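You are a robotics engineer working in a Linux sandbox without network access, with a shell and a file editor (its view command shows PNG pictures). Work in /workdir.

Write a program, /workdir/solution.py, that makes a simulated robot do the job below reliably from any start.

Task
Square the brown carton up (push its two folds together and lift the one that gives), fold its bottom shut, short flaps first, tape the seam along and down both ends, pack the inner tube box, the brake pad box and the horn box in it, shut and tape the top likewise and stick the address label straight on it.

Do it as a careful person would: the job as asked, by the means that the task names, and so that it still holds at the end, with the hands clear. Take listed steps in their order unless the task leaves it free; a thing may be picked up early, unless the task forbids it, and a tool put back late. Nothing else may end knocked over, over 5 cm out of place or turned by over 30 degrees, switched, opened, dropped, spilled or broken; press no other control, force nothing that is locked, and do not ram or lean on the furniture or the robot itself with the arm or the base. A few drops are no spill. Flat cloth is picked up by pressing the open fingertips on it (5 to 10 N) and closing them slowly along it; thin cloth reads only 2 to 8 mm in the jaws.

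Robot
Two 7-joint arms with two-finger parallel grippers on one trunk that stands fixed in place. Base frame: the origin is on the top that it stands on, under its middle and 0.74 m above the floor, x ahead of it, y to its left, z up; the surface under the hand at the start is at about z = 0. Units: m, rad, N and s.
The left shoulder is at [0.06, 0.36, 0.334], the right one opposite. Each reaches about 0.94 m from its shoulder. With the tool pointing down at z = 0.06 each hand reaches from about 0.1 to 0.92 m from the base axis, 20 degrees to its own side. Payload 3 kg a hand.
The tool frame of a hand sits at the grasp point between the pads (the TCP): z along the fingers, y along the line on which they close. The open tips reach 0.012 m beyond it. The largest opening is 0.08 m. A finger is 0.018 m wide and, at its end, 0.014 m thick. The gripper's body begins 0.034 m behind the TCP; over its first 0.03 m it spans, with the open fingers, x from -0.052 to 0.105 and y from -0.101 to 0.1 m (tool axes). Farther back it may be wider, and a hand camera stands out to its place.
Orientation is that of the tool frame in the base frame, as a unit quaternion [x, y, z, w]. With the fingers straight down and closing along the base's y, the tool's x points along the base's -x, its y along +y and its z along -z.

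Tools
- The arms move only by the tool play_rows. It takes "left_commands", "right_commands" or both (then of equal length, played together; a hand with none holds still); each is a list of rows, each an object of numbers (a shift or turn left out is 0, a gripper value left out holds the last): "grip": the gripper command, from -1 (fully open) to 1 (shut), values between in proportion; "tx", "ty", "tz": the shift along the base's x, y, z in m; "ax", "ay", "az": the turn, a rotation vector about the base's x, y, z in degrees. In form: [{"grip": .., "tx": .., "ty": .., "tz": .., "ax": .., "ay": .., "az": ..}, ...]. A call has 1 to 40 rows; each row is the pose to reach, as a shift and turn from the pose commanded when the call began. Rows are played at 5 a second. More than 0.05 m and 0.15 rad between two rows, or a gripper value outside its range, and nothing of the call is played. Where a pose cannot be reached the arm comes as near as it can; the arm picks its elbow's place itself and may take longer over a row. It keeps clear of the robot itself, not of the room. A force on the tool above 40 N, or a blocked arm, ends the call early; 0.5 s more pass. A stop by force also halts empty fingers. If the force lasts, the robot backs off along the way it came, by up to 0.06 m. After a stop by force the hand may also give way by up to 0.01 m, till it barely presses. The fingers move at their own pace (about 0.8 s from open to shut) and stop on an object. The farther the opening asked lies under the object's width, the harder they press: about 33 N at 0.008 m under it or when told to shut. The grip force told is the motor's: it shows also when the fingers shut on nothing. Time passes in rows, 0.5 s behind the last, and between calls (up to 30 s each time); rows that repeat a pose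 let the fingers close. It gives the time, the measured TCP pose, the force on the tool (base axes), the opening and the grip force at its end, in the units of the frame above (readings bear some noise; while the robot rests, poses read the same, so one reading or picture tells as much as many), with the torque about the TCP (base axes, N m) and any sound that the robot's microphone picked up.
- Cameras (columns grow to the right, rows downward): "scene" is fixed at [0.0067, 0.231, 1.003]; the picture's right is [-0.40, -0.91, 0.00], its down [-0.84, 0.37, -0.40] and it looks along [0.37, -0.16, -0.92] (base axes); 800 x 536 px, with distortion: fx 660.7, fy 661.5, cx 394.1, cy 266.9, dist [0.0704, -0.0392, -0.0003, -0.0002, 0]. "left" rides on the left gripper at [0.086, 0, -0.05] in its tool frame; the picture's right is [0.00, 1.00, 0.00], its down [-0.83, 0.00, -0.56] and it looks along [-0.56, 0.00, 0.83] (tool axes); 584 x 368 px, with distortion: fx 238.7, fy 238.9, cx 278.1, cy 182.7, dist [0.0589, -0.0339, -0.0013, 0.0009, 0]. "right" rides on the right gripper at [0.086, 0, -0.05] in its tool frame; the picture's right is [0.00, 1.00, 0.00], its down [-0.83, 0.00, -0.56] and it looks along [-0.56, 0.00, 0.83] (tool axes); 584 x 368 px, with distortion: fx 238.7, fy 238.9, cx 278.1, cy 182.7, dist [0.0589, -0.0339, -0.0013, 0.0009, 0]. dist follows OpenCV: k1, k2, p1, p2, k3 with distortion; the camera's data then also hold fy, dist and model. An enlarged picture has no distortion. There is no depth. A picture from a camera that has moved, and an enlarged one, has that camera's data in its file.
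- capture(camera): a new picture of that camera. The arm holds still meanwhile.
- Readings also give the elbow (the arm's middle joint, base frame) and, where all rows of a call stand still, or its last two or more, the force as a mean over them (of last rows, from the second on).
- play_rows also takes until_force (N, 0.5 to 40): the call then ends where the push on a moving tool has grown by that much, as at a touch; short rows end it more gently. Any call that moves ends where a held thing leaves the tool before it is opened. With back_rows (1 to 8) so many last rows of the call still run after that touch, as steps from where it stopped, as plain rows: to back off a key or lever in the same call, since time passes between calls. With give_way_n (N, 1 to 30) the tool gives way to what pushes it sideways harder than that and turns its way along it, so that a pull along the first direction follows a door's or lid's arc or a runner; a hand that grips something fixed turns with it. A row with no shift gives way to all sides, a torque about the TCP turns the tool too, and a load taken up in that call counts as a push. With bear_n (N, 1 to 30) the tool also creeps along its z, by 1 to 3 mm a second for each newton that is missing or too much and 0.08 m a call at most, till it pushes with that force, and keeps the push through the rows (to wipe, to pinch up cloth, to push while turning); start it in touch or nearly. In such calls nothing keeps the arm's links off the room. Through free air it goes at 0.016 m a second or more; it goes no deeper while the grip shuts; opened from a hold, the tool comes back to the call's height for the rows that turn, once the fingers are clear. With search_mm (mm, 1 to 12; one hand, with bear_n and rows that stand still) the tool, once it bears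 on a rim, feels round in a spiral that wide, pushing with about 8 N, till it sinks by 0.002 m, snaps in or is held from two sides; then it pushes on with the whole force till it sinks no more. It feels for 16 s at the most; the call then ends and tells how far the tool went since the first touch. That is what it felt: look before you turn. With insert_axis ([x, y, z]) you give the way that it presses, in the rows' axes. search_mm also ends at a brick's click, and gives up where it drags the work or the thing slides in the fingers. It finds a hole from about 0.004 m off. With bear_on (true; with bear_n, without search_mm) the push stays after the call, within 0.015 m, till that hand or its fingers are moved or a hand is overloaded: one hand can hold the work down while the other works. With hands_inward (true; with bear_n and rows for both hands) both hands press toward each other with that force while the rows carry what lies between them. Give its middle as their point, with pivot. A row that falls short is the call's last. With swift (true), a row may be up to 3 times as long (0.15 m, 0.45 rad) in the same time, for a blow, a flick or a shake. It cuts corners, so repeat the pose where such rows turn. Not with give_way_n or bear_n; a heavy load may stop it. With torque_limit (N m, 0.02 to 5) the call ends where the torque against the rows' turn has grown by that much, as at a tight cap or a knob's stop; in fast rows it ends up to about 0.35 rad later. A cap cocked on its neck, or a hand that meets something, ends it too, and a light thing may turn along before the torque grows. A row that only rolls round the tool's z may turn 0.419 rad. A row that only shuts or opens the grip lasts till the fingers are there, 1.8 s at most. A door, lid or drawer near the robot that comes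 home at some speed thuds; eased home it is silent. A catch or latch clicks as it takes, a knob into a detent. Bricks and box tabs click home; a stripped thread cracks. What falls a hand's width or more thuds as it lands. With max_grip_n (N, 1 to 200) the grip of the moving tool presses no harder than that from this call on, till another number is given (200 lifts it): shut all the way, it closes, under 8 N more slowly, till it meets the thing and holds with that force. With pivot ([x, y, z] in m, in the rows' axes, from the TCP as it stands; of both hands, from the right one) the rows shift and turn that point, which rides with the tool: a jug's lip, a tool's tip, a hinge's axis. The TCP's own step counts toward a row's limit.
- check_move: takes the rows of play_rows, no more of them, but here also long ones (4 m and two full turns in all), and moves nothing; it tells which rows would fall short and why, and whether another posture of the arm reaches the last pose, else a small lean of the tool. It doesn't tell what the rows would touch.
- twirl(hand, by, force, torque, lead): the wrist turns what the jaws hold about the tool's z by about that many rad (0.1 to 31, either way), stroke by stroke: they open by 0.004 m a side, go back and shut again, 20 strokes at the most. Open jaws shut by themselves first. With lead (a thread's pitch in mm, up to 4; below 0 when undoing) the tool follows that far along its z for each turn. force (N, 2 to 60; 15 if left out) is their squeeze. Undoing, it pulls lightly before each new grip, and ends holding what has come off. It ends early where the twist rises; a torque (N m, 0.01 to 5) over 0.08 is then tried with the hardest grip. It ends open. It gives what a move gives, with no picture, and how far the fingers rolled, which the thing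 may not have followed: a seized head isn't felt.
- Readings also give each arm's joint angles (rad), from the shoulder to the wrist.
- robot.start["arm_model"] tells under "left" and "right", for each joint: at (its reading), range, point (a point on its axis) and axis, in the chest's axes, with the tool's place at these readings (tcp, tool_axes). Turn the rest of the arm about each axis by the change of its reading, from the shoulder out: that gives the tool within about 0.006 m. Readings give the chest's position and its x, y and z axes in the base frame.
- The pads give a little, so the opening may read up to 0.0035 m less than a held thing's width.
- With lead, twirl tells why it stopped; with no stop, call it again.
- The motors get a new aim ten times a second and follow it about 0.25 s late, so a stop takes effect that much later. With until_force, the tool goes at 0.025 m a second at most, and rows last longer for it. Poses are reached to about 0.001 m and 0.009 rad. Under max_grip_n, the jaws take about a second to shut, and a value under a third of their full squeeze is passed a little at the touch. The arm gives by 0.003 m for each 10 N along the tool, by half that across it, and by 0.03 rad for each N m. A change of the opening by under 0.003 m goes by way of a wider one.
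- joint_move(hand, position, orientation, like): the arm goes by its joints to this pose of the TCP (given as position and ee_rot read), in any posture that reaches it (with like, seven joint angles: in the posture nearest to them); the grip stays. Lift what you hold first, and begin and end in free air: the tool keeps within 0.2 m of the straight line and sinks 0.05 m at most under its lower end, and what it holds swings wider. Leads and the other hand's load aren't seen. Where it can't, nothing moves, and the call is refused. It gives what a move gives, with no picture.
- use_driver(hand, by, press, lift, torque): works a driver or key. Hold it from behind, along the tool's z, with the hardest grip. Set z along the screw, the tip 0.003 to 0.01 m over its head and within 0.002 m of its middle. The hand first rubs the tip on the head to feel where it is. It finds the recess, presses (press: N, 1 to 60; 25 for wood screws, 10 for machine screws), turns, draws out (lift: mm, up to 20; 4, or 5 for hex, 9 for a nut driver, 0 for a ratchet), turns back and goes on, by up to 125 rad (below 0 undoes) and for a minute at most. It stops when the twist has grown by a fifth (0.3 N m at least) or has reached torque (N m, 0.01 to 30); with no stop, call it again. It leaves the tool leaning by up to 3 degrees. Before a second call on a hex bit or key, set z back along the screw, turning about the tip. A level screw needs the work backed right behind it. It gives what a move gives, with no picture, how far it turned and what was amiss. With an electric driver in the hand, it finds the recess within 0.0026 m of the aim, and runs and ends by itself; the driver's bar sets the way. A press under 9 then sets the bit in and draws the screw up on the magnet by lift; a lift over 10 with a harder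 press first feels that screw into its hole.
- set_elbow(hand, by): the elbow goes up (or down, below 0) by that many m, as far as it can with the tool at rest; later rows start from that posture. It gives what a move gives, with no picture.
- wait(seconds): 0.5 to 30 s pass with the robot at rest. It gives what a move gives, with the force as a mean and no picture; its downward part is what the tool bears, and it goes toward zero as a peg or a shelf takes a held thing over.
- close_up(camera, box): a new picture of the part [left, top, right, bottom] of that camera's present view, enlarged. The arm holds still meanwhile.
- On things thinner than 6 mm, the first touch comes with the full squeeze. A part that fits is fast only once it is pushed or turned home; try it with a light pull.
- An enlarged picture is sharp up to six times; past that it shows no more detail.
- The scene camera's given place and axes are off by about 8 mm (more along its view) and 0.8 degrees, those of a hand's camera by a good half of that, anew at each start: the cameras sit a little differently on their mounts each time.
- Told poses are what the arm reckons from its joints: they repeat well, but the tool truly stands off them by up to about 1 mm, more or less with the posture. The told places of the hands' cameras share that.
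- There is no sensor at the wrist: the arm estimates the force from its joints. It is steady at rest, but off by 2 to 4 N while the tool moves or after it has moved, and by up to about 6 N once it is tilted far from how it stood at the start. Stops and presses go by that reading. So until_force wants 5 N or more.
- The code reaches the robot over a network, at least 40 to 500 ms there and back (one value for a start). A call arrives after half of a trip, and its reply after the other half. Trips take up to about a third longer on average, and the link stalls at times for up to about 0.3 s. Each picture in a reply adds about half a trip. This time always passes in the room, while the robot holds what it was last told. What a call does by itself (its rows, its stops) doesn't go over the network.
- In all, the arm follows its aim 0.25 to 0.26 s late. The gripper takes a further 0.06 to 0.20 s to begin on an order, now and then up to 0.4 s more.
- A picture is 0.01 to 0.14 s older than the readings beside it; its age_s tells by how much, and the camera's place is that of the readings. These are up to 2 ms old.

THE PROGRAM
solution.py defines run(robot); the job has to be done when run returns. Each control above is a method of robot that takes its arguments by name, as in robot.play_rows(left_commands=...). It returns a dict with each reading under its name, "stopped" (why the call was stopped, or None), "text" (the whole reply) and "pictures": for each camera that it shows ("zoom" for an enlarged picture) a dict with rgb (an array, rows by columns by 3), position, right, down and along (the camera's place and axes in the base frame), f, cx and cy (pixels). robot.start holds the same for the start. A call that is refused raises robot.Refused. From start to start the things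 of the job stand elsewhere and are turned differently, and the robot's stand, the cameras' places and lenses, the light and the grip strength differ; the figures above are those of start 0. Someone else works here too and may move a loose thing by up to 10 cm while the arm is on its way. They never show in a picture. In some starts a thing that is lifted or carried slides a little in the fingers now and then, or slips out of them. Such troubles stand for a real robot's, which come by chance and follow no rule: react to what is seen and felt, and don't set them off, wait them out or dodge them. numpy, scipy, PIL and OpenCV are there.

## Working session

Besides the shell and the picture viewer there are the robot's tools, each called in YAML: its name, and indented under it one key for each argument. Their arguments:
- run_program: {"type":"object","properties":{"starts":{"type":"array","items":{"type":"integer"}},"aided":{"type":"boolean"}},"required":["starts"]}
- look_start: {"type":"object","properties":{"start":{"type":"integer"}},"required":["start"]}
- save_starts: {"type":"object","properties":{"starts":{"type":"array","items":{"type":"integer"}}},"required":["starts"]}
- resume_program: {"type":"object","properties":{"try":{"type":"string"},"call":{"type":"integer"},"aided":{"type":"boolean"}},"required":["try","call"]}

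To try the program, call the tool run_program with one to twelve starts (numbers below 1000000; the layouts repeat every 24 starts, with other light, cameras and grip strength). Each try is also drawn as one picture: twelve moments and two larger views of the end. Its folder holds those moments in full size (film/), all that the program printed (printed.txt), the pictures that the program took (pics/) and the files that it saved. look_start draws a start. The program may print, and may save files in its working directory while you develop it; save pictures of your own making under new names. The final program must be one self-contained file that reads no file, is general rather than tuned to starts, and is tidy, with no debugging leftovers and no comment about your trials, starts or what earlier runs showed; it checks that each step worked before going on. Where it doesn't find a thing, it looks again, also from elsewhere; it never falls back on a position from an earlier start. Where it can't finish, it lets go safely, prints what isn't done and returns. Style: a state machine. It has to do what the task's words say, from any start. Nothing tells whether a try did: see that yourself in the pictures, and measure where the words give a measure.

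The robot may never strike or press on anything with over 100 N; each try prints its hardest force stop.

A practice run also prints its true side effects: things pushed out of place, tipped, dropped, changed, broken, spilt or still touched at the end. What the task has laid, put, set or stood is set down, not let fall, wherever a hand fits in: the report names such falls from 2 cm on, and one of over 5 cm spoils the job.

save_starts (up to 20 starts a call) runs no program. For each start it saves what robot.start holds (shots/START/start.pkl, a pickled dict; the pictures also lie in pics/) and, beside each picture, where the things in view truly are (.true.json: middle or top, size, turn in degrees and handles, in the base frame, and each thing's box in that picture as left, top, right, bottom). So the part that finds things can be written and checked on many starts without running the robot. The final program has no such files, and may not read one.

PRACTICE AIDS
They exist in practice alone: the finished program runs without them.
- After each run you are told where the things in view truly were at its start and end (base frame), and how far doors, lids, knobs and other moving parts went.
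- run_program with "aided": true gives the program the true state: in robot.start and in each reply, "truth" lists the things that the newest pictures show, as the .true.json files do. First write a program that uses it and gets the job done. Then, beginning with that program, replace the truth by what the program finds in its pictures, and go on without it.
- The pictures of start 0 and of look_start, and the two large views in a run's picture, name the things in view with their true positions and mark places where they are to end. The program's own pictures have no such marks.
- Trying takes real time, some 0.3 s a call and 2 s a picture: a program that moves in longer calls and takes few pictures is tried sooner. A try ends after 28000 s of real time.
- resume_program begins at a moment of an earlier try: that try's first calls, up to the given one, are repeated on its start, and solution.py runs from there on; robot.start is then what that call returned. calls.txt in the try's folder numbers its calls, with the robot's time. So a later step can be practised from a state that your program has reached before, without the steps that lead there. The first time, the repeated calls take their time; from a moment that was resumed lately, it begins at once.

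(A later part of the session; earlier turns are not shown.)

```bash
            try:
                state = self.step(state)
            except (Trouble, self.robot.Refused) as trouble:
                print("%s: %s" % (state, trouble))
                failures[state] += 1
                self.recover()
                if failures[state] > 2:
                    return print("Not done: %s and what follows it." % state)


def run(robot):
    Job(robot).run()
E
python3 - <<'E'
s=open('/workdir/src/core.py').read()
s=s.replace("import copy\nimport math\nimport itertools\n","import collections\nimport copy\nimport itertools\nimport math\n\n").replace("import numpy as np\nimport cv2\n","import cv2\nimport numpy as np\n")
open('/workdir/src/core.py','w').write(s)
s=open('/workdir/src/eye.py').read()
s=s.replace('''    def block(self):
        local''','''    def points(self):
        """Points along the edges and diagonals of its parts."""
        a, b = np.array([pair for part in self.parts for pair in itertools.combinations(part, 2)]).swapaxes(0, 1)
        return self.p + np.concatenate([a + t * (b - a) for t in np.linspace(0, 1, 6)]) @ self.R.T

    def block(self):
        local''')
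open('/workdir/src/eye.py','w').write(s)
s=open('/workdir/src/look.py').read()
s=s.replace('''    def find(self, name, hands=HANDS):
        """Look at a thing where it should be; if it is not there, look all over the table."""''','''    def find(self, name, hands=HANDS, others=()):
        """Look at a thing where it should be, or may be like one of the others; failing that, all over the table."""''')
s=s.replace('''        guesses = [thing, self.seek(views, name, thing, (0.11, 0.11), turns)] if views else [thing]
        best = max((fit(views, [guess])[0] for guess in guesses), key=lambda t: t.match)
''','''        best = fit(views, [thing])[0]
        if views and best.match < 0.85:
            guesses = [*others] + [self.seek(views, name, guess, (0.11, 0.11), turns) for guess in (thing, *others)]
            best = max([best] + [fit(views, [guess])[0] for guess in guesses], key=lambda t: t.match - 0.04 * (t is not best))
''')
s=s.replace('''        hiding = [POLE]
''','''        self.robot.wait(seconds=0.5)
        hiding = [POLE]
''')
open('/workdir/src/look.py','w').write(s)
E
cat > src/dev.py <<'E'


# ---- development only ----
import pickle as _pk, traceback as _tb, base64 as _b64, zlib as _zl, time as _time, os as _os
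np.set_printoptions(precision=0, suppress=True, linewidth=200)
RESUME=None; STOP=None; LOUD=()
class Logged:
    def __init__(s,robot):
        s._r=robot; s.start=robot.start; s.Refused=robot.Refused; s.dry=getattr(type(robot),'dry_',False); s.n=0
        s.log=[('start',{},{k:v for k,v in robot.start.items() if k!='pictures'})]; s.T={t['name']:t for t in robot.start.get('truth',[])}
    def __getattr__(s,n):
        def call(**k):
            try: r=getattr(s._r,n)(**k)
            except s.Refused as e:
                print('  REFUSED',n,k.get('hand',''),str(e)[:70]); s.log.append(('refused',k,{})); raise
            s.n+=1; s.log.append((n,k,{q:v for q,v in r.items() if q!='pictures'}))
            for t in r.get('truth',[]): s.T[t['name']]=dict(t,n=s.n)
            return r
        return call
def fit_carton(T):
    T={n[13:]:t for n,t in T.items() if n.startswith('brown carton')}
    al=[T[n]['now'] if n!='back wall' else 180-T[n]['now'] for n in ('left wall','right wall','back wall') if n in T]
    al=rad(np.mean(al)) if al else rad(88); d=vec(math.cos(al),0,math.sin(al)); o=vec(-d[2],0,d[0])
    W={'front':vec(0,0,0),'left':vec(-.115,0,.002)+.08*d+.002*o,'right':vec(.115,0,.002)+.08*d-.002*o,'back':vec(0,0,.004)+.16*d}
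    A,B=[],[]; F=np.full((2,4),np.nan)
    for w,p in W.items():
        n='' if w=='front' else w+' wall'
        if n in T: A.append(p); B.append(T[n]['centre'])
        for e,s in (('top',1),('bottom',-1)):
            n='%s %s flap'%(w,e)
            if n in T: A.append(p+Y*s*(.051 if w in ('front','back') else .047)); B.append(T[n]['pivot']); F[int(s>0),('right','back','left','front').index(w)]=T[n]['now']
    A,B=np.array(A),np.array(B)
    if len(A)<3 or np.linalg.matrix_rank(A-A.mean(0),1e-3)<2: return None
    R=Rot.align_vectors(B-B.mean(0),A-A.mean(0))[0].as_matrix()
    return B.mean(0)-R@A.mean(0)+R@(vec(0,0,.002)+.08*d),R,math.degrees(al),F
def why(a,total,index,plan,tracks,touching=(),instead=None,**k):
    blocks={n:b for n,b in {**a.blocks,**(instead or {})}.items() if b is not None}
    s='#%d %.0f'%(index,1e3*total)
    if total>=.0149: return s
    s+=(' apart %.0f arms %.0f'%(1e3*hands_apart(plan),1e3*arms_apart(tracks['left'],tracks['right'],a.load).min()) if len(plan)>1 else '')
    for hand,Q in tracks.items():
        room=clearances(hand,Q,blocks,a.others(hand) if len(plan)==1 and other(hand) in a.busy and 'shared' not in k else None,a.load[hand])
        n=min(room,key=lambda n:room[n].min()); hr=hand_room(dense(plan)[hand],blocks,touching); h=min(hr,key=hr.get)
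        s+=' |%s %s %.0f@%d/%d'%(hand[0],n,1e3*room[n].min(),room[n].argmin(),len(Q))+(' %s %.0f'%(h[5:],1e3*hr[h]) if hr[h]<.006 else '')
    return s
TRUE={'gun':'red tape gun','label':'address label','stuck label':'address label','leaflet':'carton leaflet'}
class Dev(Job):
    line=''; state=''
    def say(s,t): s.line+=' '+t
    def flush(s):
        if s.line: print(s.line)
        s.line=''
    def approach(s,options,need=0.0,**k):
        room,plan,tracks=s.choose(options,**k); s.say('['+(why(s,room,options.index(plan),plan,tracks,**k) if plan else 'no plan')+']')
        if room<need: raise Trouble('it is out of reach')
        s.enter(plan,tracks); return plan
    def cdesc(s,c):
        t='(%.0f,%.0f,%.0f a%.0f m%.2f)'%(*c.p[:2]*1e3,math.degrees(c.yaw)+90,c.corner,c.match)
        f=fit_carton({n:t for n,t in s.robot.T.items() if t.get('n',0)>=s.robot.n-8}) if not s.robot.dry else None
        if f:
            t+=' err(%.1f,%.1f,%.1f,%.1f a%.0f)'%(*(c.p-f[0])*1e3,math.degrees(rotvec(c.R@f[1].T)[2]),c.corner-f[2])
            if abs(c.R[2,1])>.5: t+=' fl%s/%s'%(c.flaps[c.end],f[3][c.end])
        elif abs(c.R[2,1])>.5 and not s.robot.dry: t+=' fl%s'%c.flaps[c.end]
        return ' '.join(t.replace('.]',']').replace('. ',' ').split())
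    def find(s,name,hands=HANDS,others=()):
        if s.robot.dry: s.views_of(name,hands); return s.things[name]
        t=Job.find(s,name,hands,others); q=s.robot.T.get(TRUE.get(name,name))
        if name=='carton': s.say(s.cdesc(t))
        elif q: s.say('%s err(%.1f,%.1f,%.0f) m%.2f'%(name[:5],*1e3*(((t.at(-.1415,.0505,0) if name=='gun' else t.p)-q['centre'])@t.R)[:2],(math.degrees(t.yaw)-q['yaw']+90)%180-90,t.match))
        else: s.say('%s m%.2f'%(name[:5],t.match))
        return t
    def picture(s,hand): return None if s.robot.dry else Job.picture(s,hand)
    def confirm(s,name,hands):
        if not s.robot.dry: Job.confirm(s,name,hands)
    def bare(s,p): return (p[:,1]<s.edge) if s.robot.dry else Job.bare(s,p)
    def survey_table(s):
        if not s.robot.dry: return Job.survey_table(s)
        s.tour(SURVEY); s.blocks={}; T=s.robot.T
        for n,(m,*_) in SEARCH.items():
            q=T[TRUE.get(n,'brown carton' if n=='carton' else n)]; R=turn(Z,rad(q['yaw'])); p=vec(*q['centre'][:2],m.p[2])+R@{'carton':vec(.08,0,0),'gun':vec(.1415,-.0505,0)}.get(n,0*X); s.note(n,m.placed(p,R))
        s.edge=max(s.things[n].p[1] for n in [*BOXES,'label'])+.08
    def go(s,**how):
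        if s.robot.dry: s.robot._r.job=s
        try: Job.go(s,**how)
        finally:
            if s.state in LOUD and not s.robot.dry:
                t=' '.join('%s%s'%(h[0],s.force(h)) for h in HANDS if h in how); f=fit_carton({t['name']:t for t in s.reply.get('truth',[])})
                if f: t+=' c%s %.0f a%.0f %s'%(f[0]*1e3,math.degrees(math.atan2(f[1][1,0],f[1][0,0]))+90,f[2],f[3][int(f[1][2,1]>0)] if abs(f[1][2,1])>.5 else '')
                s.say('\n    '+' '.join(t.replace('.]',']').replace('. ',' ').split())+' '+str(s.reply.get('heard',''))[:20])
    def step(s,state):
        s.flush(); s.state=state; s.line='%d %s:'%(s.robot.n+s.base,state)
        if state==STOP: s.flush(); return 'done'
        if not s.robot.dry:
            keep={k:v for k,v in s.__dict__.items() if k in ('things','blocks','load','busy','held','spot','gun_home','to_pack','cameras','aim','bare_map')}
            s.saved[s.robot.n+s.base]=(state,freeze(keep))
        try: return Job.step(s,state)
        finally: s.flush()
    def recover(s):
        if s.robot.dry or ONCE: raise RuntimeError('no recovery')
        Job.recover(s)
ONCE=False
def freeze(o):
    if isinstance(o,dict): return {k:freeze(v) for k,v in o.items()}
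    if isinstance(o,(Thing,Block,Pose,Camera)): return ('@',type(o).__name__,freeze(o.__dict__))
    return copy.deepcopy(o)
def thaw(o):
    if isinstance(o,dict): return {k:thaw(v) for k,v in o.items()}
    if isinstance(o,tuple) and len(o)==3 and isinstance(o[0],str) and o[0]=='@':
        n=globals()[o[1]].__new__(globals()[o[1]]); n.__dict__.update(thaw(o[2])); return n
    return o
def run(robot):
    L=Logged(robot); a=Dev(L); a.saved={}; a.base=0; state='survey'
    if RESUME:
        a.base,state,keep=_pk.loads(_zl.decompress(_b64.b64decode(RESUME))); a.__dict__.update(thaw(keep)); a.sync(); a.edge=.55
    try: a.run(state)
    except Exception as e:
        a.flush(); f=_tb.extract_tb(e.__traceback__); print('CRASH',repr(e),[(x.name,x.lineno) for x in f[-4:]] if 'no recovery' not in str(e) else '')
    finally:
        a.flush()
        if not L.dry: _pk.dump(L.log,open('log.pkl','wb')); _pk.dump(a.saved,open('states.pkl','wb'))
E
cat > b.sh <<'E'
#!/bin/sh
# usage: ./b.sh 'python overrides' [RUN CALL]   (dev build; with RUN CALL embeds that saved state)
cd /workdir; cat src/core.py src/kin.py src/nav.py src/eye.py src/things.py src/look.py src/plans.py src/job.py src/dev.py > solution.py
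echo "$1" >> solution.py
[ -n "$2" ] && python3 - "$2" "$3" >> solution.py <<'P'
import sys,pickle,zlib,base64
S=pickle.load(open('/workdir/runs/%s/states.pkl'%sys.argv[1],'rb')); n=int(sys.argv[2])
print('RESUME=%r'%base64.b64encode(zlib.compress(pickle.dumps((n,*S[n])))).decode())
P
exit 0
E
chmod +x b.sh
python3 - <<'E'
s=open('/workdir/tmp/dry.py').read()
s=s.replace("        s.start['truth']=list(T.values())","""        import lay2; T=lay2.things(n)
        if 'brown carton' not in T:
            q=T['brown carton inside']; a=np.radians(q['yaw']); T['brown carton']=dict(name='brown carton',centre=[q.get('centre',q.get('top'))[0]-.0445*np.sin(a),q.get('centre',q.get('top'))[1]+.0445*np.cos(a),0],yaw=q['yaw'])
        if 'red tape gun' not in T: T['red tape gun']=dict(centre=[.33,T['brown carton']['centre'][1]-.39,.029],yaw=0); print('(gun guessed)')
        for k in T: T[k]['name']=k
        s.start['truth']=list(T.values())""")
s=s.replace("s.w[h]=max(0.022*(r['grip']>0.9),(1-r['grip'])*.04)","s.w[h]=max((r['grip']>0.9)*(0.022 if P.p[2]>.06 or P.p[1]<-.1 else .048),(1-r['grip'])*.04)")
s=s.replace("r.update(stopped=None,text='',clock=s.t)","r.update(stopped=None,text='',clock=s.t,heard='rip snap',left_wrist_force=[0,15,0],right_wrist_force=[0,-15,0])")
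open('/workdir/tmp/dry.py','w').write(s)
E
./b.sh ''; time python3 tmp/dry.py 0
```

```text
0 survey:
10 make_room: [#0 12 |r joints 12@3/7 at gun roll 5] [no plan]
make_room: it is out of reach
CRASH RuntimeError('no recovery') 
real	0m22.562s
user	0m22.054s
sys	0m0.612s
```

```bash
cd /workdir; ls; wc -l src/*.py; cat b.sh mk.sh
```

```text
__pycache__
b.sh
build.sh
dev
mk.sh
pics
runs
shots
solution.py
src
start0
tmp
  154 src/core.py
  120 src/dev.py
   32 src/devbase.py
  258 src/eye.py
  414 src/job.py
  228 src/kin.py
  134 src/look.py
  193 src/nav.py
  291 src/plans.py
  127 src/things.py
 1951 total
#!/bin/sh
# usage: ./b.sh 'python overrides' [RUN CALL]   (dev build; with RUN CALL embeds that saved state)
cd /workdir; cat src/core.py src/kin.py src/nav.py src/eye.py src/things.py src/look.py src/plans.py src/job.py src/dev.py > solution.py
echo "$1" >> solution.py
[ -n "$2" ] && python3 - "$2" "$3" >> solution.py <<'P'
import sys,pickle,zlib,base64
S=pickle.load(open('/workdir/runs/%s/states.pkl'%sys.argv[1],'rb')); n=int(sys.argv[2])
print('RESUME=%r'%base64.b64encode(zlib.compress(pickle.dumps((n,*S[n])))).decode())
P
exit 0
#!/bin/sh
# usage: ./mk.sh files...  -> solution.py
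cd /workdir && cat "$@" > solution.py
```

```bash
cd /workdir; cat src/core.py src/kin.py
```

```text
import collections
import copy
import itertools
import math

import cv2
import numpy as np
from scipy.ndimage import map_coordinates
from scipy.spatial.transform import Rotation as Rot

X, Y, Z = np.eye(3)
HANDS = ("left", "right")
OPEN, SHUT = -1.0, 1.0
rad = math.radians


def vec(*a):
    return np.array(a, float)


def unit(v):
    v = np.asarray(v, float)
    return v / np.linalg.norm(v)


def turn(axis, angle):
    return Rot.from_rotvec(unit(axis) * angle).as_matrix()


def rotvec(R):
    return Rot.from_matrix(R).as_rotvec()


def tool(z, x):
    """Tool axes with the fingers along z and the camera's side toward x."""
    z = unit(z)
    x = unit(np.asarray(x, float) - z * np.dot(x, z))
    return np.column_stack([x, np.cross(z, x), z])


def lean(side, tilt, x):
    """Axes of a tool that points down and leans by tilt degrees toward side."""
    return tool(-Z * math.cos(rad(tilt)) - side * math.sin(rad(tilt)), x)


def heading(degrees):
    return vec(math.cos(rad(degrees)), math.sin(rad(degrees)), 0)


def gap(width):
    """The gripper command for this opening."""
    return float(np.clip(1 - width / 0.04, -1, 1))


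class Pose:
    def __init__(self, p, R, grip=None):
        self.p, self.R, self.grip = np.array(p, float), np.array(R, float), grip

    def moved(self, d, grip=None):
        return Pose(self.p + d, self.R, grip)

    def on(self, p, R):
        """This pose, given in the frame (p, R), in the base frame."""
        return Pose(p + R @ self.p, R @ self.R, self.grip)

    def toward(self, other, t):
        R = Rot.from_rotvec(rotvec(other.R @ self.R.T) * t).as_matrix() @ self.R
        return Pose(self.p + (other.p - self.p) * t, R, other.grip)


CAM_AT = vec(0.086, 0, -0.05)
CAM_AXES = Rot.from_matrix(np.array([[0, 1, 0], [-0.827, 0, -0.5622], [-0.5622, 0, 0.827]]).T).as_matrix()


def view_pose(target, side, tilt, distance, high=0):
    """The tool pose from which the hand's camera sees target, high degrees above the picture's middle.

    The camera stands off the vertical through target by tilt degrees toward side.
    """
    along, right = lean(side, tilt + high, side)[:, 2], np.cross(side, Z)
    R = np.column_stack([right, np.cross(along, right), along]) @ CAM_AXES.T
    return Pose(target - distance * lean(side, tilt, side)[:, 2] - R @ CAM_AT, R)


class Arms:
    """Both arms, commanded by poses in the base frame."""

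    def __init__(self, robot):
        self.robot = robot
        self.reply = robot.start
        self.heard = ""
        self.aim = {h: self.pose(h) for h in HANDS}

    def pose(self, hand):
        return Pose(self.reply[hand + "_position"], Rot.from_quat(self.reply[hand + "_ee_rot"]).as_matrix())

    def force(self, hand):
        return np.array(self.reply[hand + "_wrist_force"])

    def width(self, hand):
        return self.reply[hand + "_width"]

    def joints(self, hand):
        return np.array(self.reply[hand + "_joint angles"])

    def sync(self, *hands):
        for h in hands or HANDS:
            self.aim[h] = self.pose(h)

    def rows(self, hand, poses):
        start, out = self.aim[hand], []
        for q in poses:
            row = dict(zip(("tx", "ty", "tz"), map(float, q.p - start.p)))
            row.update(zip(("ax", "ay", "az"), map(float, np.degrees(rotvec(q.R @ start.R.T)))))
            if q.grip is not None:
                row["grip"] = float(q.grip)
            out.append(row)
        return out

    def play(self, paths, **options):
        """Play one pose a row; gives why it stopped, or None."""
        count = len(next(iter(paths.values())))
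        for i in range(0, count, 40):
            args = {h + "_commands": self.rows(h, p[i:i + 40]) for h, p in paths.items()}
            self.reply = self.robot.play_rows(**args, **options)
            self.heard += str(self.reply.get("heard", ""))
            if self.reply["stopped"]:
                self.sync()
                return self.reply["stopped"]
            short = [key for key in self.reply if "out of reach" in key]
            if short:
                self.sync(*paths)
                return short[0]
            for h, p in paths.items():
                self.aim[h] = p[i:i + 40][-1]
        return None

    def move(self, step=0.04, spin=0.13, hold=0, left=None, right=None, **options):
        """Go through waypoints on straight lines, both hands in step."""
        ways = {h: w if isinstance(w, list) else [w] for h, w in (("left", left), ("right", right)) if w is not None}
        paths = dense({h: [self.aim[h]] + w for h, w in ways.items()}, step, spin)
        paths = {h: p[1:] + p[-1:] * hold for h, p in paths.items()}
        return self.play(paths, **options)

    def grip(self, hand, value, **options):
        return self.play({hand: [self.aim[hand].moved(0, value)]}, **options)

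    def swing(self, hand, pose, like=None):
        args = dict(hand=hand, position=pose.p.tolist(), orientation=Rot.from_matrix(pose.R).as_quat().tolist())
        if like is not None:
            args["like"] = [float(a) for a in like]
        self.reply = self.robot.joint_move(**args)
        self.aim[hand] = self.pose(hand) if self.reply["stopped"] else Pose(pose.p, pose.R)
        return self.reply["stopped"]


# Arm geometry. Joint readings are mapped onto the usual link frames of the arm.
SHOULDER = {"left": vec(0.06, 0.36, 0.334), "right": vec(0.06, -0.36, 0.334)}
UPPER, FORE, CRANK, WRIST, HAND = 0.316, 0.384, 0.0825, 0.088, 0.2072
JOINT_LO = vec(-2.862, -1.728, -2.862, 0.105, -2.862, -0.2, -3.648)
JOINT_HI = vec(2.862, 1.728, 2.862, 3.037, 2.862, 3.124, 2.077)
PARKED = vec(-0.42, -0.3, 0, 2.18, 0, 1.26, -0.42)
MIRROR, FLIP = np.diag([1.0, -1.0, 1.0]), np.diag([-1.0, 1.0, -1.0])


def _rot(axis, q):
    c, s = np.cos(q), np.sin(q)
    R = np.zeros(np.shape(q) + (3, 3))
    i, j = (axis + 1) % 3, (axis + 2) % 3
    R[..., axis, axis] = 1
    R[..., i, i], R[..., i, j], R[..., j, i], R[..., j, j] = c, -s, s, c
    return R


def links(q):
    """Origin and axes of the right arm's seven links and of its tool, from the shoulder, for q (..., 7)."""
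    o = np.zeros(q.shape[:-1] + (3,))
    R1 = _rot(2, q[..., 0])
    R2 = R1 @ _rot(1, q[..., 1])
    R3 = R2 @ _rot(2, q[..., 2])
    elbow = R3 @ vec(CRANK, 0, UPPER)
    R4 = R3 @ _rot(1, q[..., 3])
    wrist = elbow + R4 @ vec(-CRANK, 0, FORE)
    R5 = R4 @ _rot(2, q[..., 4])
    R6 = R5 @ _rot(1, q[..., 5] - math.pi)
    flange = wrist + R6 @ vec(WRIST, 0, 0)
    R7 = R6 @ _rot(2, -q[..., 6]) @ FLIP
    return [(o, R1), (o, R2), (o, R3), (elbow, R4), (wrist, R5), (wrist, R6), (flange + R7[..., 2] * HAND, R7)]


def as_right(hand, pose):
    """A tool pose from the shoulder; the left arm's is mirrored so that one model serves both."""
    p, R = pose.p - SHOULDER[hand], pose.R
    return (MIRROR @ p, MIRROR @ R @ MIRROR) if hand == "left" else (p, R)


def forward(hand, q):
    p, R = links(np.asarray(q, float))[-1]
    if hand == "left":
        p, R = MIRROR @ p, MIRROR @ R @ MIRROR
    return Pose(p + SHOULDER[hand], R)


def follow(hand, q, poses):
    """The joints (len(poses), n, 7) along a tool path from n start postures, moving the joints least."""
    out = []
    for pose in poses:
        p, R = as_right(hand, pose)
        for _ in range(3):
            L = links(q)
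            tcp, axes = L[-1]
            spin = np.stack([M[..., k] for (_, M), k in zip(L, (2, 1, 2, 1, 2, 1, 2))], -2)
            arms = tcp[:, None] - np.stack([o for o, _ in L], -2)
            J = np.concatenate([np.cross(spin, arms), spin], -1)
            error = np.concatenate([p - tcp, 0.5 * np.cross(axes, R[None], axis=1).sum(-1)], -1)
            step = np.linalg.solve(J.swapaxes(1, 2) @ J + 1e-5 * np.eye(6), error[..., None])
            q = q + np.clip((J @ step)[..., 0], -0.4, 0.4)
        lost = np.linalg.norm(links(q)[-1][0] - p, axis=-1) > 0.002
        q = np.where(lost[:, None], JOINT_HI + 1, q)
        out.append(q)
    return np.array(out)


def postures(hand, pose, spacing=0.04):
    """The joint solutions (n, 7) for a tool pose, sampled along the last joint."""
    p, R = as_right(hand, pose)
    q7 = np.arange(JOINT_LO[6], JOINT_HI[6], spacing)
    R6 = R @ FLIP @ _rot(2, q7)
    wrist = p - HAND * R[:, 2] - WRIST * R6[..., 0]
    la, lb = math.hypot(CRANK, UPPER), math.hypot(CRANK, FORE)
    out = []
    with np.errstate(invalid="ignore"):
        q4 = math.atan2(CRANK, UPPER) + math.atan2(CRANK, FORE) + np.arccos(
            (np.sum(wrist ** 2, -1) - la ** 2 - lb ** 2) / (2 * la * lb))
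        v4 = _rot(1, -q4) @ vec(CRANK, 0, UPPER) + vec(-CRANK, 0, FORE)
        v6 = np.einsum("nij,ni->nj", R6, wrist)
        mid, half = np.arctan2(-v6[:, 0], v6[:, 2]), np.arccos(v4[:, 2] / np.hypot(v6[:, 0], v6[:, 2]))
        for b in (mid + half, mid - half):
            w = np.einsum("nij,nj->ni", _rot(1, b), v6)
            q5 = np.arctan2(0, v4[:, 0]) - np.arctan2(w[:, 1], w[:, 0])
            R3 = R6 @ _rot(1, -b) @ _rot(2, -q5) @ _rot(1, -q4)
            for s in (1, -1):
                q = np.stack([np.arctan2(s * R3[:, 1, 2], s * R3[:, 0, 2]), s * np.arccos(np.clip(R3[:, 2, 2], -1, 1)),
                              np.arctan2(s * R3[:, 2, 1], -s * R3[:, 2, 0]), q4, q5, b + math.pi, q7], -1)
                out.append(JOINT_LO + (q - JOINT_LO) % (2 * math.pi))
    out = np.concatenate(out)
    return out[np.all(out <= JOINT_HI, -1)]


# Balls (x, y, z, radius) that cover the links; keyed by the link's number, 6 is the hand.
BALLS = {
    0: [(0, 0, -0.28, 0.1), (0, 0, -0.19, 0.07), (0, 0, -0.11, 0.07), (0, 0.068, 0, 0.07), (0, -0.068, 0, 0.07)],
    2: [(0, 0, 0.09, 0.07), (0, 0, 0.16, 0.062), (0, 0, 0.22, 0.062), (0.04, 0, 0.28, 0.07),
        (CRANK, 0.055, UPPER, 0.06), (CRANK, -0.055, UPPER, 0.06)],
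    3: [(-0.05, 0, 0.04, 0.068), (-CRANK, 0, 0.11, 0.06), (-CRANK, 0, 0.17, 0.058)],
    4: [(0, 0.05, -0.16, 0.04), (0, 0.075, -0.11, 0.038), (0, 0.08, -0.06, 0.04), (0, 0.07, 0, 0.055)],
    5: [(0, 0, 0, 0.052), (0.045, 0, 0, 0.05), (WRIST, 0, 0.04, 0.047), (WRIST, 0, -0.02, 0.047),
        (WRIST, 0, -0.07, 0.047)],
    6: [(0, y, z, 0.025) for y in (-0.082, -0.04, 0, 0.04, 0.082) for z in (-0.055, -0.09)]
    + [(0.092, 0, -0.067, 0.025), (0.055, 0, -0.085, 0.012), (-0.04, 0, -0.064, 0.024),
       (-0.06, 0.06, -0.125, 0.022), (-0.06, -0.06, -0.125, 0.022)],
}
FINGER_BALLS = [(0, y, 0, 0.014) for y in (-0.047, 0, 0.047)]
POLE = np.array([(0.018 - 0.2 * z, 0, z, 0.022) for z in np.arange(0.09, 1.0, 0.035)]
                + [(x, 0, 0.06, 0.045) for x in (-0.05, 0, 0.05)])


def balls(hand, q, load=()):
    """Centres (..., n, 3), radii and link numbers of an arm's balls; those of a load count as link 7."""
    L, centres, radii, owner = links(q), [], [], []
    for k, group in list(BALLS.items()) + ([(7, load)] if len(load) else []):
        b = np.array(group, float)
        if hand == "left" and k == 7:
            b[:, 1] *= -1
        o, R = L[min(k, 6)]
        centres.append(o[..., None, :] + b[:, :3] @ R.swapaxes(-1, -2))
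        radii.append(b[:, 3])
        owner.append(np.full(len(b), k))
    centres = np.concatenate(centres, -2)
    if hand == "left":
        centres = centres @ MIRROR
    return centres + SHOULDER[hand], np.concatenate(radii), np.concatenate(owner)


def ball_gap(a, ra, b, rb):
    square = (a * a).sum(-1)[..., None] + (b * b).sum(-1)[..., None, :] - 2 * a @ b.swapaxes(-1, -2)
    return (np.sqrt(np.maximum(square, 0)) - ra[:, None] - rb).min((-1, -2))


class Block:
    """A box in the room: its middle, its axes and its size."""

    def __init__(self, p, R, size):
        self.p, self.R, self.size = np.array(p, float), np.array(R, float), np.array(size, float)

    def at(self, *local):
        return self.p + self.R @ vec(*local)

    def distance(self, points):
        d = np.abs((points - self.p) @ self.R) - self.size / 2
        return np.linalg.norm(np.maximum(d, 0), axis=-1) + np.minimum(d.max(-1), 0)


def _skin(lo, hi, spacing=0.02):
    grid = np.stack(np.meshgrid(*[np.linspace(a, b, 2 + int((b - a) / spacing)) for a, b in zip(lo, hi)]), -1)
    grid = grid.reshape(-1, 3)
    return grid[((grid == lo) | (grid == hi)).any(1)]


HAND_PARTS = np.array([((-0.02, -0.103, -0.112), (0.02, 0.103, -0.034)),
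                       ((-0.052, -0.018, -0.083), (-0.02, 0.018, -0.045)),
                       ((0.075, -0.018, -0.085), (0.11, 0.018, -0.05))])
HAND_SKIN = np.concatenate([_skin(lo, hi) for lo, hi in HAND_PARTS])
FINGER_SKIN = _skin((-0.009, 0, -0.03), (0.009, 0.014, 0.012))


def hand_room(poses, blocks, touching=()):
    """The room between the hand and the things along a path; the fingers may touch the things named."""
    body = np.array([q.p + HAND_SKIN @ q.R.T for q in poses])
    fingers = []
    for q in poses:
        finger = FINGER_SKIN + Y * (0.04 if q.grip is None else 0.02 * (1 - q.grip))
        fingers.append(q.p + np.concatenate([finger, finger @ MIRROR]) @ q.R.T)
    whole = np.concatenate([body, fingers], 1)
    room = {"hand at table": body[..., 2].min()}
    for name, block in blocks.items():
        room["hand at " + name] = block.distance(body if name in touching else whole).min()
    return room


def hands_apart(plan):
    """The least room between the two hands' bodies at the waypoints of a plan."""
    if len(plan) < 2:
        return 1.0
    points = np.array([(a.p + HAND_SKIN @ a.R.T - b.p) @ b.R for a, b in zip(*plan.values())])
    return min(Block((lo + hi) / 2, np.eye(3), hi - lo).distance(points).min() for lo, hi in HAND_PARTS)


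def clearances(hand, q, blocks, others=None, load=(), free=False):
    """How much room (m) postures q (..., 7) leave, by kind; a joint's distance to its stop counts at 0.2 m/rad."""
    c, r, k = balls(hand, q, load)

    def pair(one, two):
        return ball_gap(c[..., one, :], r[one], c[..., two, :], r[two])

    moving, arm = k > 0, (k > 0) & (k < 6)
    room = {"joints": 0.2 * np.minimum(q - JOINT_LO, JOINT_HI - q).min(-1),
            "self": np.minimum(np.minimum(pair(k >= 4, k == 0), pair(k >= 6, (k == 2) | (k == 3))) - 0.01,
                               pair(k >= 6, k == 4) + 0.015),
            "pole": ball_gap(c[..., moving, :], r[moving], POLE[:, :3], POLE[:, 3]),
            "table": (c[..., arm, 2] - r[arm]).min(-1) - 0.02,
            "wall": (0.74 - c[..., 0] - r).min(-1)}
    coarse = moving if free else arm
    for name, block in blocks.items():
        room[name] = (block.distance(c[..., coarse, :]) - r[coarse]).min(-1)
    if others is not None:
        room["other arm"] = ball_gap(c[..., moving, :], r[moving], *others) - 0.01
    return room


def least(room):
    return np.min(list(room.values()), 0)


def dense(plan, step=0.04, spin=0.13):
    """Tool paths cut into short steps, the same number for both hands."""
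    out = {h: [ways[0]] for h, ways in plan.items()}
    for i in range(1, max(map(len, plan.values()))):
        legs = {h: (out[h][-1], ways[min(i, len(ways) - 1)]) for h, ways in plan.items()}
        n = max(max(np.linalg.norm(a.p - b.p) / step, np.linalg.norm(rotvec(b.R @ a.R.T)) / spin)
                for a, b in legs.values())
        n = max(1, math.ceil(n - 1e-6))
        for h, (a, b) in legs.items():
            out[h] += [a.toward(b, (k + 1) / n) for k in range(n)]
    return out


def arms_apart(left, right, loads):
    """The room between the arms in these postures; what is left between the hands themselves does not count."""
    (a, ra, ka), (b, rb, kb) = balls("left", left, loads["left"]), balls("right", right, loads["right"])
    return np.minimum(ball_gap(a[..., (ka > 0) & (ka != 6), :], ra[(ka > 0) & (ka != 6)], b, rb),
                      ball_gap(a[..., ka == 6, :], ra[ka == 6], b[..., kb != 6, :], rb[kb != 6])) - 0.01
```

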